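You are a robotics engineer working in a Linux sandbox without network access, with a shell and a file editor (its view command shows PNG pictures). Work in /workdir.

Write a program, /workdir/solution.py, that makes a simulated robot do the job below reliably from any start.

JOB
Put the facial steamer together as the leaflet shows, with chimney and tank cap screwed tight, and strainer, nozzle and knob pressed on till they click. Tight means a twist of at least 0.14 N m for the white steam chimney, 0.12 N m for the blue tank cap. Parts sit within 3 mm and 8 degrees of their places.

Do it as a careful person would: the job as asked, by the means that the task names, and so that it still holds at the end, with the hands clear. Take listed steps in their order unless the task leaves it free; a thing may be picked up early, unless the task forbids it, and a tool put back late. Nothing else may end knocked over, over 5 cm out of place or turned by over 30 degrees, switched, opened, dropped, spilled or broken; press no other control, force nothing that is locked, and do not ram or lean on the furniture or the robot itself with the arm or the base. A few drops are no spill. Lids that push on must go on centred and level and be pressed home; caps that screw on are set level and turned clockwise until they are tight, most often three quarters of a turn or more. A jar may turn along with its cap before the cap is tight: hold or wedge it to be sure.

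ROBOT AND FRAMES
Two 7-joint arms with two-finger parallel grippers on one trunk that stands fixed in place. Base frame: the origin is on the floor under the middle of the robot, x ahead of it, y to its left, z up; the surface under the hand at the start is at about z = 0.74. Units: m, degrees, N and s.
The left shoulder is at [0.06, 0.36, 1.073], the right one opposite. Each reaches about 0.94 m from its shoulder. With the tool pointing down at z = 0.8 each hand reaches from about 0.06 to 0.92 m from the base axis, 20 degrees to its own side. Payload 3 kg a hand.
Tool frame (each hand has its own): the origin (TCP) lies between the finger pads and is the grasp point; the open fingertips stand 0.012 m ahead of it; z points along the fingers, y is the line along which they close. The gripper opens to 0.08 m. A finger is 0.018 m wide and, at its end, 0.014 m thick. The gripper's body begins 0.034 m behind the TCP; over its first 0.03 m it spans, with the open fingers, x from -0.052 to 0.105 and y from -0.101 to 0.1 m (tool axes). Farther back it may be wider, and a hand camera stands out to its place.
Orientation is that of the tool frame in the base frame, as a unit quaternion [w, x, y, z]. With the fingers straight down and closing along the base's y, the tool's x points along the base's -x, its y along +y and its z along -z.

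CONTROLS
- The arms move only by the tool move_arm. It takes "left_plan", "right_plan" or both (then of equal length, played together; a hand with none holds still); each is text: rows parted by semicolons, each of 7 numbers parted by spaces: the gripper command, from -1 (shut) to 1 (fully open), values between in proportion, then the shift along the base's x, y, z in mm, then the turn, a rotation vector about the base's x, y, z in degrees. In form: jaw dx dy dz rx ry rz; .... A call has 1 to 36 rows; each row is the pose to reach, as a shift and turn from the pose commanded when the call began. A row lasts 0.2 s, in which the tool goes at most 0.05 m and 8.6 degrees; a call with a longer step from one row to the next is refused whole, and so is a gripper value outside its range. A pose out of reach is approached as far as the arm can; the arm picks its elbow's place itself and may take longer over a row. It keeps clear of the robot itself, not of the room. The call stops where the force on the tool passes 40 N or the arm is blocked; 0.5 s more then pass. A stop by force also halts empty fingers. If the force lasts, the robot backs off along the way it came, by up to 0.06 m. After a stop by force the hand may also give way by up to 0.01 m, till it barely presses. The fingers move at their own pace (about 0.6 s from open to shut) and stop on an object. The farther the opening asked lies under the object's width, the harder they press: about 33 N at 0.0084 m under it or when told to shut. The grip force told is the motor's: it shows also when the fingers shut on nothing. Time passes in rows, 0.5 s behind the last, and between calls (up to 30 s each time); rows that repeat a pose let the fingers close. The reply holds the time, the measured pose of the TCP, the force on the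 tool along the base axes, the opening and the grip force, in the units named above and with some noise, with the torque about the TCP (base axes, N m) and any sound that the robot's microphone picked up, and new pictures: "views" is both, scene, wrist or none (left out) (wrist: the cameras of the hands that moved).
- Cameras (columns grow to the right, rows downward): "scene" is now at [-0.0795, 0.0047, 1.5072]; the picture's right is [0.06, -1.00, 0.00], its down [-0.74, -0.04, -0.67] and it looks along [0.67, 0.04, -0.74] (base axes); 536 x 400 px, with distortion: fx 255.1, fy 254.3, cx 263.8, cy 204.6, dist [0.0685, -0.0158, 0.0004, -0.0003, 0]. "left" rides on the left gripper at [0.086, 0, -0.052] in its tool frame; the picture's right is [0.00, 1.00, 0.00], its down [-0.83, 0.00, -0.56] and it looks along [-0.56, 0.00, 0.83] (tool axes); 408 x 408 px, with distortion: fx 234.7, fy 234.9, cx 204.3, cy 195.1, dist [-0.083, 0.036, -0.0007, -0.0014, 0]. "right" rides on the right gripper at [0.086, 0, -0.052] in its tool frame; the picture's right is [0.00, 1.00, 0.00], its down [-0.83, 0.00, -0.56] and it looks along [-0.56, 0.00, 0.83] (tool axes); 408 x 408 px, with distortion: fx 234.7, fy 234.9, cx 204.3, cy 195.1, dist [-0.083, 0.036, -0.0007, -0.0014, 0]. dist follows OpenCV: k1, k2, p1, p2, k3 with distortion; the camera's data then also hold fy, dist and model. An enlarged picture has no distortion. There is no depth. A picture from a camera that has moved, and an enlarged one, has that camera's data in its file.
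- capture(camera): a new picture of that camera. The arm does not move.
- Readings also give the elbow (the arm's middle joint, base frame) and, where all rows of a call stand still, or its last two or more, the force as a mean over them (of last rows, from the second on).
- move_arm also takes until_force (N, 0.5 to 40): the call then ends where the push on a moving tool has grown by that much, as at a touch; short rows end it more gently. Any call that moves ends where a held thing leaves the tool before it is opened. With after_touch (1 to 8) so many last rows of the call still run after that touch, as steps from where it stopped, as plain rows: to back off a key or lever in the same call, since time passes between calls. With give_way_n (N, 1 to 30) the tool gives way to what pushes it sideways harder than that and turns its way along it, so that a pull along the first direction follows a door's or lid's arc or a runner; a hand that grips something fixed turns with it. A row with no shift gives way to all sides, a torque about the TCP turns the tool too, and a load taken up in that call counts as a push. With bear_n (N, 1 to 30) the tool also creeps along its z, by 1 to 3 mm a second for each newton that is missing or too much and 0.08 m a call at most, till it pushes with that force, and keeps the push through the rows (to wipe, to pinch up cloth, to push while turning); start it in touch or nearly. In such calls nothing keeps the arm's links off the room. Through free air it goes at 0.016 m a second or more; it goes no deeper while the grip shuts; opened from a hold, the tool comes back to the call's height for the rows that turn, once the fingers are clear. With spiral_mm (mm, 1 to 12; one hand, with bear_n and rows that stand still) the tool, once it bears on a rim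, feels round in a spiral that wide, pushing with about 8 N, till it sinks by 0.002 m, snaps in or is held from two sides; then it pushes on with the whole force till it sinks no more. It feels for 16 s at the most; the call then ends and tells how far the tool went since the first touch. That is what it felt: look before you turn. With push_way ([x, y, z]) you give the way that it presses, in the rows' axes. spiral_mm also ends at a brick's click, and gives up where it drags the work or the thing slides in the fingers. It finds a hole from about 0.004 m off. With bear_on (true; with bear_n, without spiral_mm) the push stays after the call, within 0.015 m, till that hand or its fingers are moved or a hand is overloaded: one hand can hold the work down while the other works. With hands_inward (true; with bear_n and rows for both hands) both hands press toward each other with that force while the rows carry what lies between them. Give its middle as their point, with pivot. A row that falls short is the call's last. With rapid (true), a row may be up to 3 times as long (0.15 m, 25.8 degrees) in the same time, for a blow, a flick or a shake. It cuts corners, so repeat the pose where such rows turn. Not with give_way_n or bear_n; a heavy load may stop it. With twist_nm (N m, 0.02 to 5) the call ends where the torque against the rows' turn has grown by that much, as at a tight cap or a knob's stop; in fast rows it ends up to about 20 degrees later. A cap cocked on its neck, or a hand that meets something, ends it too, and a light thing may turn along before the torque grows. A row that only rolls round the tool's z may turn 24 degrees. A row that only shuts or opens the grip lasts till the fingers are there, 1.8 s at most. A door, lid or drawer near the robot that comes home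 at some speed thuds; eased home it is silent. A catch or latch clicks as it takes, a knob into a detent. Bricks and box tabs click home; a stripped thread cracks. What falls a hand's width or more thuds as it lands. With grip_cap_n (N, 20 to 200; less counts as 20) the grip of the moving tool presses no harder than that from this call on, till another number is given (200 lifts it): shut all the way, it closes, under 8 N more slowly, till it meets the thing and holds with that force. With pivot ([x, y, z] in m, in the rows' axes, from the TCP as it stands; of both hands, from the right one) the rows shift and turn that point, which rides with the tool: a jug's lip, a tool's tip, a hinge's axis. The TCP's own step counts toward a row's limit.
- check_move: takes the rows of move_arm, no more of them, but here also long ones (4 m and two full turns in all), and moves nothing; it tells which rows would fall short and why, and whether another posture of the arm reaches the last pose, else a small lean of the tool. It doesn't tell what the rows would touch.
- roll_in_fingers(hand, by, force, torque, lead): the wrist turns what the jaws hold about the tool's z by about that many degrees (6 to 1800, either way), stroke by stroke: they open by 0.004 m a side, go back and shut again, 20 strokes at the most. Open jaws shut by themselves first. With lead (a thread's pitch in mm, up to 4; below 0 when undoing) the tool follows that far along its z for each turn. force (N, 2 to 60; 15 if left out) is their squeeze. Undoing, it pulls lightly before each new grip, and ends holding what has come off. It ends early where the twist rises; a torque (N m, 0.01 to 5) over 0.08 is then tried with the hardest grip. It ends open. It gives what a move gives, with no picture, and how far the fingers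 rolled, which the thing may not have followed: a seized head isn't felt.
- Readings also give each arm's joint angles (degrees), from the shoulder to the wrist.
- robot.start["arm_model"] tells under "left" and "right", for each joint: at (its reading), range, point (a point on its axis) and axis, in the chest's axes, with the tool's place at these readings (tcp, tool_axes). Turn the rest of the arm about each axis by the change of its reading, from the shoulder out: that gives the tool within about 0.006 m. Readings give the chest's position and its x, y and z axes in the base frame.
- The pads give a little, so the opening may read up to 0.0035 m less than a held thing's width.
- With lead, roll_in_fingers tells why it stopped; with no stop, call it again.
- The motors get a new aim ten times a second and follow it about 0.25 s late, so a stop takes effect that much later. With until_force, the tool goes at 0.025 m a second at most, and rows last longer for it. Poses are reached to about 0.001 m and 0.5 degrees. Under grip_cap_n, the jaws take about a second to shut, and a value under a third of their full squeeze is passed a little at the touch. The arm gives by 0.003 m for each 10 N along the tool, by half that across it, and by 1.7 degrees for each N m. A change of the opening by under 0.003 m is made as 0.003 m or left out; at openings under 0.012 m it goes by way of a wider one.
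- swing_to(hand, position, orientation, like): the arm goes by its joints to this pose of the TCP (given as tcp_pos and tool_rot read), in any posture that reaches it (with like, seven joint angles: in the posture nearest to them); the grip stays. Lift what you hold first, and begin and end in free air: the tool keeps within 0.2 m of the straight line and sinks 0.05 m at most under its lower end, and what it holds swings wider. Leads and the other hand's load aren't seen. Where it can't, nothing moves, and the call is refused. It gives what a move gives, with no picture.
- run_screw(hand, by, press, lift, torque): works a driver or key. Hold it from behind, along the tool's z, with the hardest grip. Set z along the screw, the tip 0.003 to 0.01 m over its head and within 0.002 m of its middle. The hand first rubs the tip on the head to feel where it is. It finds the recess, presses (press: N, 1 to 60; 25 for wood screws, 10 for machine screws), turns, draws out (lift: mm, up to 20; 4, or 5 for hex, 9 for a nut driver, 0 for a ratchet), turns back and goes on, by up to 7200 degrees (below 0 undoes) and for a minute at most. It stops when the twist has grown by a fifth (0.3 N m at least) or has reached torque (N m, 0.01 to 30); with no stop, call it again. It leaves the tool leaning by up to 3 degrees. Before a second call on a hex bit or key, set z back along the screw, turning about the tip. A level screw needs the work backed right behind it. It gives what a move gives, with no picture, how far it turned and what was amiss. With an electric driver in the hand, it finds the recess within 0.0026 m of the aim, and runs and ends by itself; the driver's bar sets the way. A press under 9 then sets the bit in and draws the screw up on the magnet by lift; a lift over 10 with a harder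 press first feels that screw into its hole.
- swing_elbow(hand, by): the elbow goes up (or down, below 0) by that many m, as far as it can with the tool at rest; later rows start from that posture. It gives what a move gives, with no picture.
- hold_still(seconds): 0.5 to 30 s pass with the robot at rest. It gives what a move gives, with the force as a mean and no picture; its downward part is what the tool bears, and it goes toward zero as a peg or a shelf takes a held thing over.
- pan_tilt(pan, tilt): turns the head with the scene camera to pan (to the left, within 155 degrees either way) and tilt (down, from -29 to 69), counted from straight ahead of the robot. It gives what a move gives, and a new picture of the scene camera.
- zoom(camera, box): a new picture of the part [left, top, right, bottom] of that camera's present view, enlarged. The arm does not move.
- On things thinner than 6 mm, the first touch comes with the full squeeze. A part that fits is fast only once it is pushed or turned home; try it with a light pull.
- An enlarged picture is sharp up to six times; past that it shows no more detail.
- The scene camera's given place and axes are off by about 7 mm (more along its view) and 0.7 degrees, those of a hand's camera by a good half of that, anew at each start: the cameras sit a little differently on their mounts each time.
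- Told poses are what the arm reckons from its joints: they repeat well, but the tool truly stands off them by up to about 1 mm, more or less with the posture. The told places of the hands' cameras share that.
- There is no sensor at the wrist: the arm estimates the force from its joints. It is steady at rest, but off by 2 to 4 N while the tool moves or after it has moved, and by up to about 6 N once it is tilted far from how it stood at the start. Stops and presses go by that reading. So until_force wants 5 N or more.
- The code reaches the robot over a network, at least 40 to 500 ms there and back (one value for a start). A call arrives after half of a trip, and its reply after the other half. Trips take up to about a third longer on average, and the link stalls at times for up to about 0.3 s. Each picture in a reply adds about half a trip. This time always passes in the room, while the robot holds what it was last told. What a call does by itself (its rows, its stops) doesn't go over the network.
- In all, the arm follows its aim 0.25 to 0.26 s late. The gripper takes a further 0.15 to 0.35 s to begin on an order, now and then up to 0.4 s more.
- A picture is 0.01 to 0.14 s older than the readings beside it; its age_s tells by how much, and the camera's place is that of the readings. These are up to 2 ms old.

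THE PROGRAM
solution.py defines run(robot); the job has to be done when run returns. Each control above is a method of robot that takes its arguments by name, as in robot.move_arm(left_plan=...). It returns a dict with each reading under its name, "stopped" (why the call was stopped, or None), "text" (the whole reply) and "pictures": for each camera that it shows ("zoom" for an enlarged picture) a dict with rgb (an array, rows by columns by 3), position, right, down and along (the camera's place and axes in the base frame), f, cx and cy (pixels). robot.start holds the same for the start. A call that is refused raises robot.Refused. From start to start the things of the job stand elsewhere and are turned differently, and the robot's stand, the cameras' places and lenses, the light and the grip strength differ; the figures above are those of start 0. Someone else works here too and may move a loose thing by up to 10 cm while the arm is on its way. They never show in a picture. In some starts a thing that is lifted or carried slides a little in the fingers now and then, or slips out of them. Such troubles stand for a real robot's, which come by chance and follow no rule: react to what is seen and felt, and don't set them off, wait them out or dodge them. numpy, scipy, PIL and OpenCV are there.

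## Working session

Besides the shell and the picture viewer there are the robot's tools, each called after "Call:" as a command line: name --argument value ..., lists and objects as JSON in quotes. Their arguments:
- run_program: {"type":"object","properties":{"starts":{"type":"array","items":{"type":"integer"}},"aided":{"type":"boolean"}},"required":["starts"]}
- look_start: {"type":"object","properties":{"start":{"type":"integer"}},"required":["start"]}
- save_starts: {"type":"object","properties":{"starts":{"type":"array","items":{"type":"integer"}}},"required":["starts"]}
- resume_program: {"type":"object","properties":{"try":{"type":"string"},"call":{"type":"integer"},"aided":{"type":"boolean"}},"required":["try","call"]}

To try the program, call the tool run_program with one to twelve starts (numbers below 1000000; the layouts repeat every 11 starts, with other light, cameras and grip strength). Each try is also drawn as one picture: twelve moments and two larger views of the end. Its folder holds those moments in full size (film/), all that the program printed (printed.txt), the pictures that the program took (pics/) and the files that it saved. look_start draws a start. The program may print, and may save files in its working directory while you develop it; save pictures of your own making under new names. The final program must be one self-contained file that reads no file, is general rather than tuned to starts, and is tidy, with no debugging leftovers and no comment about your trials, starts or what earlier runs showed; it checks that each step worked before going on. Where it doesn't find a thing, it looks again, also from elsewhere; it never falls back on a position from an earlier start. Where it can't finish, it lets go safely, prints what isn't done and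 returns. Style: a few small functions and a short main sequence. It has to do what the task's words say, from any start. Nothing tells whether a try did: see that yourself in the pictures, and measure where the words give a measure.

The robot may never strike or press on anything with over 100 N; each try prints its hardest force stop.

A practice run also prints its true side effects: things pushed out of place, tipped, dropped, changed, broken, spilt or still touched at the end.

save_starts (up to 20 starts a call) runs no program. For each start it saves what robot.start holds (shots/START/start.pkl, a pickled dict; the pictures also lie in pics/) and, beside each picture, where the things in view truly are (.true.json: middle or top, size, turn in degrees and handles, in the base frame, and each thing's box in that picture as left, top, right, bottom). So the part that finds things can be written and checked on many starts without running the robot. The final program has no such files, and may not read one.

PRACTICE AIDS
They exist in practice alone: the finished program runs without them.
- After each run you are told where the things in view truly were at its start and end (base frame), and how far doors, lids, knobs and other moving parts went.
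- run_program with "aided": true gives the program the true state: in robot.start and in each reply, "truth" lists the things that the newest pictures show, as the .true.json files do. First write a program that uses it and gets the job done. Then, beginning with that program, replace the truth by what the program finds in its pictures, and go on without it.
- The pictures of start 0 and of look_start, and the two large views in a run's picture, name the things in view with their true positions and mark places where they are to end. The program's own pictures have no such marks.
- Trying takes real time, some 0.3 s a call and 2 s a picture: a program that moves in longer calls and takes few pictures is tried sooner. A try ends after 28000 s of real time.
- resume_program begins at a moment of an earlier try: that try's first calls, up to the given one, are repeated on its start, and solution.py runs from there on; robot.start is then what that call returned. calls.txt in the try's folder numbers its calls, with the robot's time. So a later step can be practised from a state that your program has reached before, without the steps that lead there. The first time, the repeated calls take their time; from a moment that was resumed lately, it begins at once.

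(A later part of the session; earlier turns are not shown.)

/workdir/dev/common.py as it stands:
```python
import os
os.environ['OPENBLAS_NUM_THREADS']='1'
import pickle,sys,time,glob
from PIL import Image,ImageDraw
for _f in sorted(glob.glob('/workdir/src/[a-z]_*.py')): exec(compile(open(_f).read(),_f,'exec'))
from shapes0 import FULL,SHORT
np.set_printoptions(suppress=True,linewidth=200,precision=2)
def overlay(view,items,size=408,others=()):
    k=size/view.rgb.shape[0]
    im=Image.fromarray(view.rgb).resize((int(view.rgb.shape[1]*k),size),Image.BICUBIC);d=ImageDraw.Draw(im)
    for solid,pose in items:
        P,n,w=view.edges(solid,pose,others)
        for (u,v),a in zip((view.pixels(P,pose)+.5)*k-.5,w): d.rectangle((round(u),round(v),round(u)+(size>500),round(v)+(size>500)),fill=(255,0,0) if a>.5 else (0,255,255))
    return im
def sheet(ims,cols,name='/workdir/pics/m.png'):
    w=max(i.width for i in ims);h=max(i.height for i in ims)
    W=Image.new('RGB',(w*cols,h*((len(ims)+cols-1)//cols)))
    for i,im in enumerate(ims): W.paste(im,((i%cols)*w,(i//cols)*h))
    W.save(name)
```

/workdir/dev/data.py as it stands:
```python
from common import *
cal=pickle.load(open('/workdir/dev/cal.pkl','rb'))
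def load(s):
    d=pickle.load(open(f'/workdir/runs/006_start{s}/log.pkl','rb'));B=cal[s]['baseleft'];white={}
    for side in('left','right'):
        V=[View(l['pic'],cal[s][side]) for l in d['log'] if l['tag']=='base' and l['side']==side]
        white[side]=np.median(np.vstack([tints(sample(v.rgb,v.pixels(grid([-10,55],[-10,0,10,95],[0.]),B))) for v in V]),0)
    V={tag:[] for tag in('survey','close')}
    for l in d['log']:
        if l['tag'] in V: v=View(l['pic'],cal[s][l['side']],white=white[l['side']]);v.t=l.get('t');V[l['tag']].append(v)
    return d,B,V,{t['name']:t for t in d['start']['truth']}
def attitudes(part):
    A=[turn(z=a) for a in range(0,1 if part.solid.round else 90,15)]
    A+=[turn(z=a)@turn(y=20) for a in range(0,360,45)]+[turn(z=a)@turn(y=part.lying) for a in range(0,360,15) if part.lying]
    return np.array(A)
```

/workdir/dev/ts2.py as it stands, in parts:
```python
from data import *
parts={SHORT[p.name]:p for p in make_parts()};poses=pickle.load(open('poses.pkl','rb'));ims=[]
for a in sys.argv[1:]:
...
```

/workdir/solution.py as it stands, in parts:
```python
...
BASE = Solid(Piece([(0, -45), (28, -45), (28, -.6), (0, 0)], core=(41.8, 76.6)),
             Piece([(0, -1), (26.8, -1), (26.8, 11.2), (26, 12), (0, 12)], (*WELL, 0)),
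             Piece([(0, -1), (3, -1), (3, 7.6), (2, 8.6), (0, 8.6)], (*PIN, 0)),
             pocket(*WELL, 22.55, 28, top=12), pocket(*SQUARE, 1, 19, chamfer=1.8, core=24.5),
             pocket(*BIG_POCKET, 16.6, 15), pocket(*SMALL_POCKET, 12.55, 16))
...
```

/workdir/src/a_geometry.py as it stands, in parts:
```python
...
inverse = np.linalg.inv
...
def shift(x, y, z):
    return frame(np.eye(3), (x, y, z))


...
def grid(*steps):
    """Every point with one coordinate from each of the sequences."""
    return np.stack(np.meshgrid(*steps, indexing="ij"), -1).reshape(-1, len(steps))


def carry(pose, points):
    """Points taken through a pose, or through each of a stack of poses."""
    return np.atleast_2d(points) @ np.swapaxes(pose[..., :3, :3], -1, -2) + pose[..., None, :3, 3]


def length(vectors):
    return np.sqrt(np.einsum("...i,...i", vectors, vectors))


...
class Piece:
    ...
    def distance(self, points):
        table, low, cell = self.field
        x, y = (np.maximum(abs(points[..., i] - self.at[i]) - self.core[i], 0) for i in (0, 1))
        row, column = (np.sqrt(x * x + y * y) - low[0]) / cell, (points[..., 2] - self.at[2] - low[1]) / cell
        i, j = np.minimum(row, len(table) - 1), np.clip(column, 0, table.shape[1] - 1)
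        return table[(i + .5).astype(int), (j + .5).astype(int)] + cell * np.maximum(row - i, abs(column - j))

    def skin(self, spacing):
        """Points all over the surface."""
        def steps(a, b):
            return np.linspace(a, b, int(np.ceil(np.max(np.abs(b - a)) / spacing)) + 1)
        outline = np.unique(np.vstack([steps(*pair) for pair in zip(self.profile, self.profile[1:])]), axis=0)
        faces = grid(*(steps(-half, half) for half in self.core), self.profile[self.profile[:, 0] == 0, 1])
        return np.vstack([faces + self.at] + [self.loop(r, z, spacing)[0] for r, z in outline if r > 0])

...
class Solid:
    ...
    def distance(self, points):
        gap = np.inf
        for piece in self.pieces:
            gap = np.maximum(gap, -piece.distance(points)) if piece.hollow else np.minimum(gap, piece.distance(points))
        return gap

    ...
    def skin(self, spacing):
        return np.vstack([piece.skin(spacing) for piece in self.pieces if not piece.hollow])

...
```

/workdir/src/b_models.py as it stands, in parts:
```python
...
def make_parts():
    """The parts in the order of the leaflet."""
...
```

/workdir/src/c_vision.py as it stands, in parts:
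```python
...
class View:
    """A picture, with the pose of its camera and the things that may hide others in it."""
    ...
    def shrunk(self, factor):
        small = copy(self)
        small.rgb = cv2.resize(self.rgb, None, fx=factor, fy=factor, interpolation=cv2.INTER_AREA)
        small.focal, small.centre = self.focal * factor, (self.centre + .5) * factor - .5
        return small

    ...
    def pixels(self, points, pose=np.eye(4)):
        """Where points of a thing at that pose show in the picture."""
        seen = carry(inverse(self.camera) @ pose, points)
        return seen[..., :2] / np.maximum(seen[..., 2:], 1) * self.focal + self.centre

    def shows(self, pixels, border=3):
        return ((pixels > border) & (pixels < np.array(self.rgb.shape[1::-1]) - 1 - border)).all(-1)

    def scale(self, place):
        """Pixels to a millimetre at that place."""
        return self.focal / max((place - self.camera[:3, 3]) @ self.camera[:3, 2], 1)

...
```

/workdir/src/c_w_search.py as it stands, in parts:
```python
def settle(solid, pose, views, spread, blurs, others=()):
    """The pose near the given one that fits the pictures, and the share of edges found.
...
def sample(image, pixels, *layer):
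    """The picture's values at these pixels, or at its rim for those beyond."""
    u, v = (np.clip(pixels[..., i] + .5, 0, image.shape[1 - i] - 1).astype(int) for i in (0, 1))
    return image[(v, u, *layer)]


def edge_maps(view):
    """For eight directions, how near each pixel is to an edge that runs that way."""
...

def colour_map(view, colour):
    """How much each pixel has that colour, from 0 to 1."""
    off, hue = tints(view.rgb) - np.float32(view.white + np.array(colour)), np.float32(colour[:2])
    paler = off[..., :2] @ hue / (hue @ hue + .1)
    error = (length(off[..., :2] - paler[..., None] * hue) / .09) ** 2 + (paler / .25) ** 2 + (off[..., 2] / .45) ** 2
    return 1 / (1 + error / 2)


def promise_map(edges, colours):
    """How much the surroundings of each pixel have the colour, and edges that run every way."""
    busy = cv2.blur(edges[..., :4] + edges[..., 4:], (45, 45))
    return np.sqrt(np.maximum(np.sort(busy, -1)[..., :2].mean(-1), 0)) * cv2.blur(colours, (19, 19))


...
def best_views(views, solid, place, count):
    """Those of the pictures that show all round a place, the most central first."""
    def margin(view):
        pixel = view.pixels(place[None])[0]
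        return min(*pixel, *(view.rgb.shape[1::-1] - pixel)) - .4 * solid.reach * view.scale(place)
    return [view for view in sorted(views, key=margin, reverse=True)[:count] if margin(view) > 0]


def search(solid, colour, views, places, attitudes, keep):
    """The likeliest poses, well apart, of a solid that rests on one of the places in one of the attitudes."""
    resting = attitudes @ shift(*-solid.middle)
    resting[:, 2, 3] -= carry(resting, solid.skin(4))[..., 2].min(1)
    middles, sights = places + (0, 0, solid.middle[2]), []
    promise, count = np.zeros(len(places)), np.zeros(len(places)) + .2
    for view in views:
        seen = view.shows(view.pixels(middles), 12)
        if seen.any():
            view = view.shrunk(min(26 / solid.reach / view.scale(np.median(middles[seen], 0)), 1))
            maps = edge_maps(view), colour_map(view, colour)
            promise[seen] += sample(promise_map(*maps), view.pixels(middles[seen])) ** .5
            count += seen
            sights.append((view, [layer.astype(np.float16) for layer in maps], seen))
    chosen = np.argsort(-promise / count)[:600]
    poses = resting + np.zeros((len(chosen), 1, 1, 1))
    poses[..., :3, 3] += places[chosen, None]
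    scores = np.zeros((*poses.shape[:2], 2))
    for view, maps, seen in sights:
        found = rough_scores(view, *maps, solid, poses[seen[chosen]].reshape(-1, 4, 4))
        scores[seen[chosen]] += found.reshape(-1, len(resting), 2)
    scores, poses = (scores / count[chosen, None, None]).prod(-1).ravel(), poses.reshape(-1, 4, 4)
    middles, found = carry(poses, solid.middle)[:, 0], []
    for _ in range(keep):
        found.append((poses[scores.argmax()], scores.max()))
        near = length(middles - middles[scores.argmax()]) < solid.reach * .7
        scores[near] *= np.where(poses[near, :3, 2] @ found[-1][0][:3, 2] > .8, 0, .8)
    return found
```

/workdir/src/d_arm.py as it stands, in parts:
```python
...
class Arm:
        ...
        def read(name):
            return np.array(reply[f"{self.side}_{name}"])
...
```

```bash
cd /workdir && python3 - <<'E'
s=open('src/c_w_search.py').read()
old=s[s.index('def search'):s.index('    poses = resting +')]
new='''def search(solid, colour, views, ground, attitudes, keep):
    """The likeliest poses, well apart, of a solid that rests in one of the attitudes on a grid of ground points."""
    resting = attitudes @ shift(*-solid.middle)
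    resting[:, 2, 3] -= carry(resting, solid.skin(4))[..., 2].min(1)
    places, sights = ground.reshape(-1, 3), []
    middles, promise, count = places + (0, 0, solid.middle[2]), np.zeros(len(places)), np.zeros(len(places)) + .2
    for view in views:
        seen = view.shows(view.pixels(middles), 12)
        if seen.any():
            view = view.shrunk(min(26 / solid.reach / view.scale(np.median(middles[seen], 0)), 1))
            maps = edge_maps(view), colour_map(view, colour)
            promise[seen] += sample(promise_map(*maps), view.pixels(middles[seen])) ** .5
            count += seen
            sights.append((view, [layer.astype(np.float16) for layer in maps], seen))
    promise = (promise / count).reshape(ground.shape[:2])
    chosen = np.argsort(-promise * (promise / (cv2.dilate(promise, np.ones((11, 11))) + 1e-9)) ** 4, None)[:600]
'''
s=s.replace(old,new)
open('src/c_w_search.py','w').write(s)
E
cd dev; cat > ts.py <<'E'
from data import *
parts=make_parts();poses=pickle.load(open('poses.pkl','rb'))
for s in map(int,sys.argv[1:]):
    d,B,V,T=load(s);row=[];t0=time.time()
    for p in parts:
        st=p.solid.reach/6;X=np.arange(-350,330,st)
        G=grid(X,np.arange(-560,560,st),[TABLE_LEVEL])
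        G[:,2]+=8*(BOARD.distance(G+(0,0,4))<0)
        G[~((BASE.distance(G*(1,1,0)+(0,0,-30))>5)&~((G[:,0]>170)&(abs(G[:,1])<190)))]=np.nan
        G=carry(B,G).reshape(len(X),-1,3)
        P=poses[s][p.name];c=carry(P,p.solid.middle)[0]
        F=search(p.solid,p.colour,V['survey'],G,attitudes(p),6)
        ok=[length(carry(Q,p.solid.middle)[0]-c)<12 and abs(Q[:3,2]@P[:3,2])>.85 and (p.reversible or Q[:3,2]@P[:3,2]>0) for Q,_ in F]
        if not ok[0]: row.append('%s:%s(%.2f/%.2f)v%d'%(SHORT[p.name],ok.index(True) if any(ok) else '-',F[ok.index(True)][1] if any(ok) else 0,F[0][1],len(best_views(V['survey'],p.solid,c,9))))
    print(s,'%.1fs'%(time.time()-t0),*row,flush=True)
E
(python3 ts.py 0 1 2 3 4 5 > a.txt &  python3 ts.py 6 7 8 9 10 > b.txt; wait); cat a.txt b.txt
```

```text
0 24.1s ring:-(0.00/0.15)v4 strainer:3(0.23/0.31)v4
1 21.1s ring:3(0.11/0.16)v2
2 19.9s ring:-(0.00/0.15)v3 chimney:1(0.26/0.27)v2 knob:2(0.23/0.39)v3 hood:-(0.00/0.16)v0
3 17.2s ring:-(0.00/0.15)v5 chimney:-(0.00/0.28)v0 vial:4(0.18/0.30)v3
4 20.5s cup:1(0.25/0.33)v2 hood:-(0.00/0.17)v0
5 20.5s ring:-(0.00/0.15)v4 stone:-(0.00/0.20)v0 hood:1(0.25/0.37)v2
6 22.8s ring:-(0.00/0.16)v5 strainer:1(0.24/0.26)v4
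7 21.3s ring:-(0.00/0.14)v4 strainer:2(0.21/0.32)v2 hood:-(0.00/0.33)v2
8 19.5s ring:-(0.00/0.13)v2 hood:-(0.00/0.33)v2
9 19.8s ring:-(0.00/0.13)v4 strainer:1(0.24/0.25)v3 knob:-(0.00/0.39)v2
10 21.3s ring:-(0.00/0.23)v3 strainer:-(0.00/0.18)v0 cap:2(0.18/0.39)v2 hood:-(0.00/0.14)v0
```

```bash
cd /workdir && python3 - <<'E'
s=open('src/c_w_search.py').read()
s=s.replace('''def colour_map(view, colour):
    """How much each pixel has that colour, from 0 to 1."""
''','''def colour_map(view, colour, others):
    """How much each pixel has that colour, from 0 to 1; those that show other things count little."""
    free = np.ones(view.rgb.shape[:2], np.float32)
    for solid, pose in [*view.screens, *others]:
        pixels = view.pixels(solid.skin(solid.reach / 4), pose)
        cv2.fillConvexPoly(free, cv2.convexHull(pixels.clip(-5e3, 5e3).astype(np.int32)), .15)
''').replace("    return 1 / (1 + error / 2)","    return free / (1 + error / 2)")
s=s.replace("cv2.blur(colours, (19, 19))","cv2.blur(colours, (35, 35))")
s=s.replace("def search(solid, colour, views, ground, attitudes, keep):","def search(solid, colour, views, ground, attitudes, others, keep):").replace("colour_map(view, colour)\n","colour_map(view, colour, others)\n")
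open('src/c_w_search.py','w').write(s)
E
cd dev; cat > ts.py <<'E'
from data import *
parts=make_parts();poses=pickle.load(open('poses.pkl','rb'))
for s in map(int,sys.argv[1:]):
    d,B,V,T=load(s);row=[];t0=time.time();known=[(BASE,B),(BLOCK,B),(LEAFLET,B@LEAFLET_PLACE)];good=[];bad=[]
    for p in sorted(parts,key=lambda p:-p.solid.reach):
        st=p.solid.reach/6;X=np.arange(-350,330,st)
        G=grid(X,np.arange(-560,560,st),[TABLE_LEVEL])
        G[:,2]+=8*(BOARD.distance(G+(0,0,4))<0)
        G=carry(B,G).reshape(len(X),-1,3)
        P=poses[s][p.name];c=carry(P,p.solid.middle)[0]
        F=search(p.solid,p.colour,V['survey'],G,attitudes(p),known,4);R=[]
        for Q,sc in F:
            vs=best_views(V['survey'],p.solid,carry(Q,p.solid.middle)[0],3)
            Q,sh=settle(p.solid,Q,vs,[6,6,2,12,12,10*(not p.solid.round)],np.array((.14,.09,.06,.04))*p.solid.reach if 0 else (p.solid.reach/7,p.solid.reach/11,1.5,1),known)
            ok=length(carry(Q,p.solid.middle)[0]-c)<6 and abs(Q[:3,2]@P[:3,2])>.95 and (p.reversible or Q[:3,2]@P[:3,2]>0)
            R.append((sh**2*sc**.5,sh,sc,ok,Q))
        R.sort(key=lambda r:-r[0])
        if not R[0][3]: row.append('\n  %s v%d '%(SHORT[p.name],len(best_views(V['survey'],p.solid,c,9)))+' '.join('%.2f/%.2f%s'%(r[1],r[2],'*'*int(r[3])) for r in R))
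        (good if R[0][3] else bad).append(R[0][1])
        known.append((p.solid,P))
    print(s,'%.1fs'%(time.time()-t0),'min good %.2f'%min(good),*row,flush=True)
E
(python3 ts.py 0 1 2 3 4 5 > a.txt &  python3 ts.py 6 7 8 9 10 > b.txt; wait); cat a.txt b.txt
```

```text
0 25.8s min good 0.54 
  hood v2 0.42/0.36 0.28/0.19 0.27/0.14 0.00/0.11
1 23.2s min good 0.71 
  nozzle v3 0.50/0.46 0.64/0.16 0.45/0.17 0.41/0.23
2 26.0s min good 0.62 
  hood v0 0.51/0.15 0.21/0.08 0.20/0.08 0.00/0.08 
  chimney v2 0.41/0.27 0.30/0.20 0.20/0.20 0.13/0.21 
  knob v3 0.46/0.22 0.38/0.20 0.38/0.18 0.37/0.18
3 25.5s min good 0.58 
  chimney v0 0.35/0.20 0.25/0.21 0.22/0.28 0.14/0.20
4 36.2s min good 0.60 
  hood v0 0.25/0.09 0.23/0.09 0.00/0.17 0.00/0.10
5 34.9s min good 0.47
6 25.4s min good 0.56 
  nozzle v3 0.53/0.45 0.42/0.20 0.45/0.15 0.41/0.12
7 22.3s min good 0.54 
  hood v2 0.52/0.33 0.64/0.12* 0.00/0.18 0.00/0.13
8 29.0s min good 0.64
9 33.9s min good 0.50 
  tank v3 0.53/0.20 0.33/0.10 0.33/0.07 0.23/0.10 
  knob v2 0.62/0.39 0.61/0.26 0.61/0.19 0.30/0.19
10 28.3s min good 0.65 
  hood v0 0.20/0.07 0.00/0.14 0.00/0.11 0.00/0.07 
  strainer v0 0.46/0.18 0.34/0.20 0.31/0.17 0.27/0.16
```

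```bash
cd /workdir/dev && cat > t.py <<'E'
from data import *
print(np.__version__,cv2.__version__)
d,B,V,T=load(0)
st=d['start']
print([k for k in st])
print({k:(v if k!='rgb' else v.shape) for k,v in st['pictures']['scene'].items()})
for l in d['log']:
    if l['tag'] in('scene',): print({k:(v if k!='rgb' else v.shape) for k,v in l['pic'].items()})
    if l['tag']=='base' and l['side']=='left': 
        v=View(l['pic']);print((inverse(B)@v.told)[:3,3],v.told[:3,2],v.focal,v.centre)
for s in range(11):
    st=pickle.load(open(f'../runs/006_start{s}/log.pkl','rb'))['start'];print(s,st['left_tcp_pos'],st['right_tcp_pos'],st['head pan, tilt'],st['chest position'])
E
python3 t.py; grep -h -A12 "roll" ../runs/008_start*/out.txt | cut -c1-330 | head -24; ls ../runs/008*
```

```text
2.3.5 4.12.0
['stopped', 'text', 'time_s', 'left_tcp_pos', 'left_tool_rot', 'left_force', 'left_wrist_torque', 'left_width', 'left_grip_force', 'left_joint angles', 'left_elbow', 'right_tcp_pos', 'right_tool_rot', 'right_force', 'right_wrist_torque', 'right_width', 'right_grip_force', 'right_joint angles', 'right_elbow', 'chest position', 'chest axes', 'head pan, tilt', 'truth', 'pictures', 'arm_model']
{'position': array([-0.08,  0.  ,  1.51]), 'right': array([ 0.06, -1.  ,  0.  ]), 'down': array([-0.74, -0.04, -0.67]), 'along': array([ 0.67,  0.04, -0.74]), 'f': 255.1, 'cx': 263.8, 'cy': 204.6, 'fy': 254.3, 'dist': array([ 0.07, -0.02,  0.  , -0.  ,  0.  ]), 'model': 'radial', 'age_s': 0.017, 'rgb': (400, 536, 3)}
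{'position': array([-0.08,  0.  ,  1.51]), 'right': array([ 0.06, -1.  ,  0.  ]), 'down': array([-0.74, -0.04, -0.67]), 'along': array([ 0.67,  0.04, -0.74]), 'f': 508.1, 'cx': 259.8, 'cy': 206.8, 'age_s': 0.015, 'rgb': (396, 536, 3)}
[-249.9    -0.67  206.74] [ 0.76  0.   -0.65] 473.2 [202.9 203.8]
[-75.5   -0.48 208.74] [ 0.33  0.   -0.94] 324.6 [202.8 203.7]
[ -84.21 -146.38  240.34] [ 0.28  0.48 -0.83] 429.8 [202.9 203.8]
[-67.69 117.12 292.74] [ 0.21 -0.35 -0.91] 473.2 [202.9 203.8]
[118.21  67.01 190.24] [-0.49 -0.28 -0.83] 339.7 [202.9 203.7]
[  0.92 243.81 167.24] [-0.   -0.81 -0.59] 429.8 [202.9 203.8]
0 [0.6219, 0.2653, 1.0166] [0.565, -0.1255, 1.0849] [3.2, 47.7] [-0.0001, -0.0001, 1.0731]
1 [0.565, 0.2901, 1.0059] [0.647, -0.249, 1.0598] [-1.8, 49.1] [-0.0001, 0.0001, 1.0731]
2 [0.514, 0.3064, 1.0567] [0.551, -0.1714, 1.0413] [4.7, 48.8] [-0.0001, 0.0001, 1.0727]
3 [0.6064, 0.1773, 1.0732] [0.4649, -0.276, 1.0675] [-4.8, 48.0] [-0.0001, -0.0, 1.073]
4 [0.5372, 0.2616, 1.0725] [0.6803, -0.1631, 1.0486] [2.7, 47.3] [-0.0002, -0.0, 1.0729]
5 [0.5513, 0.2767, 1.0957] [0.6278, -0.1447, 1.0867] [11.8, 45.2] [-0.0001, 0.0, 1.0729]
6 [0.5933, 0.277, 1.09] [0.5974, -0.2678, 1.099] [5.6, 45.4] [0.0001, 0.0, 1.073]
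7 [0.6043, 0.2824, 1.0514] [0.611, -0.3087, 1.0981] [-5.2, 47.3] [-0.0, -0.0001, 1.0729]
8 [0.555, 0.2416, 1.0954] [0.5908, -0.2225, 1.0841] [7.0, 47.9] [-0.0002, -0.0002, 1.0731]
9 [0.4236, 0.3011, 1.0293] [0.5824, -0.1393, 1.0561] [5.2, 45.9] [0.0001, 0.0001, 1.0732]
10 [0.6427, 0.277, 1.0198] [0.5072, -0.2421, 1.0989] [3.8, 47.5] [0.0, -0.0001, 1.0731]
roll             [651.6  60.1 870.9] cmd [0. 0. 0.] F [ 0.5 -3.5 -2. ] T [0.24 0.1  0.07] w 63.2 g 0 | None | 
time_s: 183.3
left_tcp_pos: [0.6516, 0.0601, 0.8709]
left_tool_rot: [0.0, 0.999, 0.035, -0.006]
left_force: [0.5, -3.5, -2.0]
left_mean force: [0.82, -3.34, -1.82]
left_wrist_torque: [0.24, 0.1, 0.07]
left_width: 0.0632
left_grip_force: 0.0
left_joint angles: [1.3, 38.2, 29.0, 99.5, -23.1, 48.9, -135.3]
left_elbow: [0.3108, 0.3141, 1.2771]
right_tcp_pos: [0.3997, -0.4794, 1.0498]
right_tool_rot: [0.0, 0.001, 1.0, 0.0]
--
fingers rolled: 360.0
strokes: 3
nozzle grip      [569.2 271.9 773.8] cmd [-0.2  0.1  0.2] F [ 0.9 -2.9  0. ] T [0.18 0.17 0.07] w 43.2 g 33 | None | 
nozzle hover     [653.1  57.2 943.7] cmd [-0.1 -0.2  0.3] F [ 2.8 -2.  -1.7] T [ 0.16  0.35 -0.07] w 43.2 g 32 | None | 
nozzle down      [653.6  57.3 914.6] cmd [0. 0. 0.] F [ 1.3 -2.5 -0.4] T [ 0.18  0.16 -0.04] w 43.2 g 33 | stopped in row 10 (left hand): the force on the tool changed by as much as was asked; the commanded pose now lies on the row's line, as far along as the tool got | 
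nozzle spiral    [652.7  59.9 906.1] cmd [0. 0. 0.] F [-1.2 -1.   1.1] T [0.08 0.09 0.03] w 43.2 g 33 | stopped in row 3 (left hand): it sank and bears again, or is held from two sides; the commanded pose is now the measured one | 
nozzle press     [652.4  59.8 904.7] cmd [  0.3   0.1 -12.6] F [-14.2   3.9  25. ] T [ 0.34 -0.08 -0.05] w 43.2 g 32 | None | 
time_s: 218.2
left_tcp_pos: [0.6524, 0.0598, 0.9047]
left_tool_rot: [-0.001, -0.002, 1.0, -0.003]
../runs/008_start0:
calls.txt
film
film.png
log.pkl
out.txt
pics
printed.txt
solution.py

../runs/008_start4:
calls.txt
film
film.png
log.pkl
out.txt
pics
printed.txt
solution.py
```

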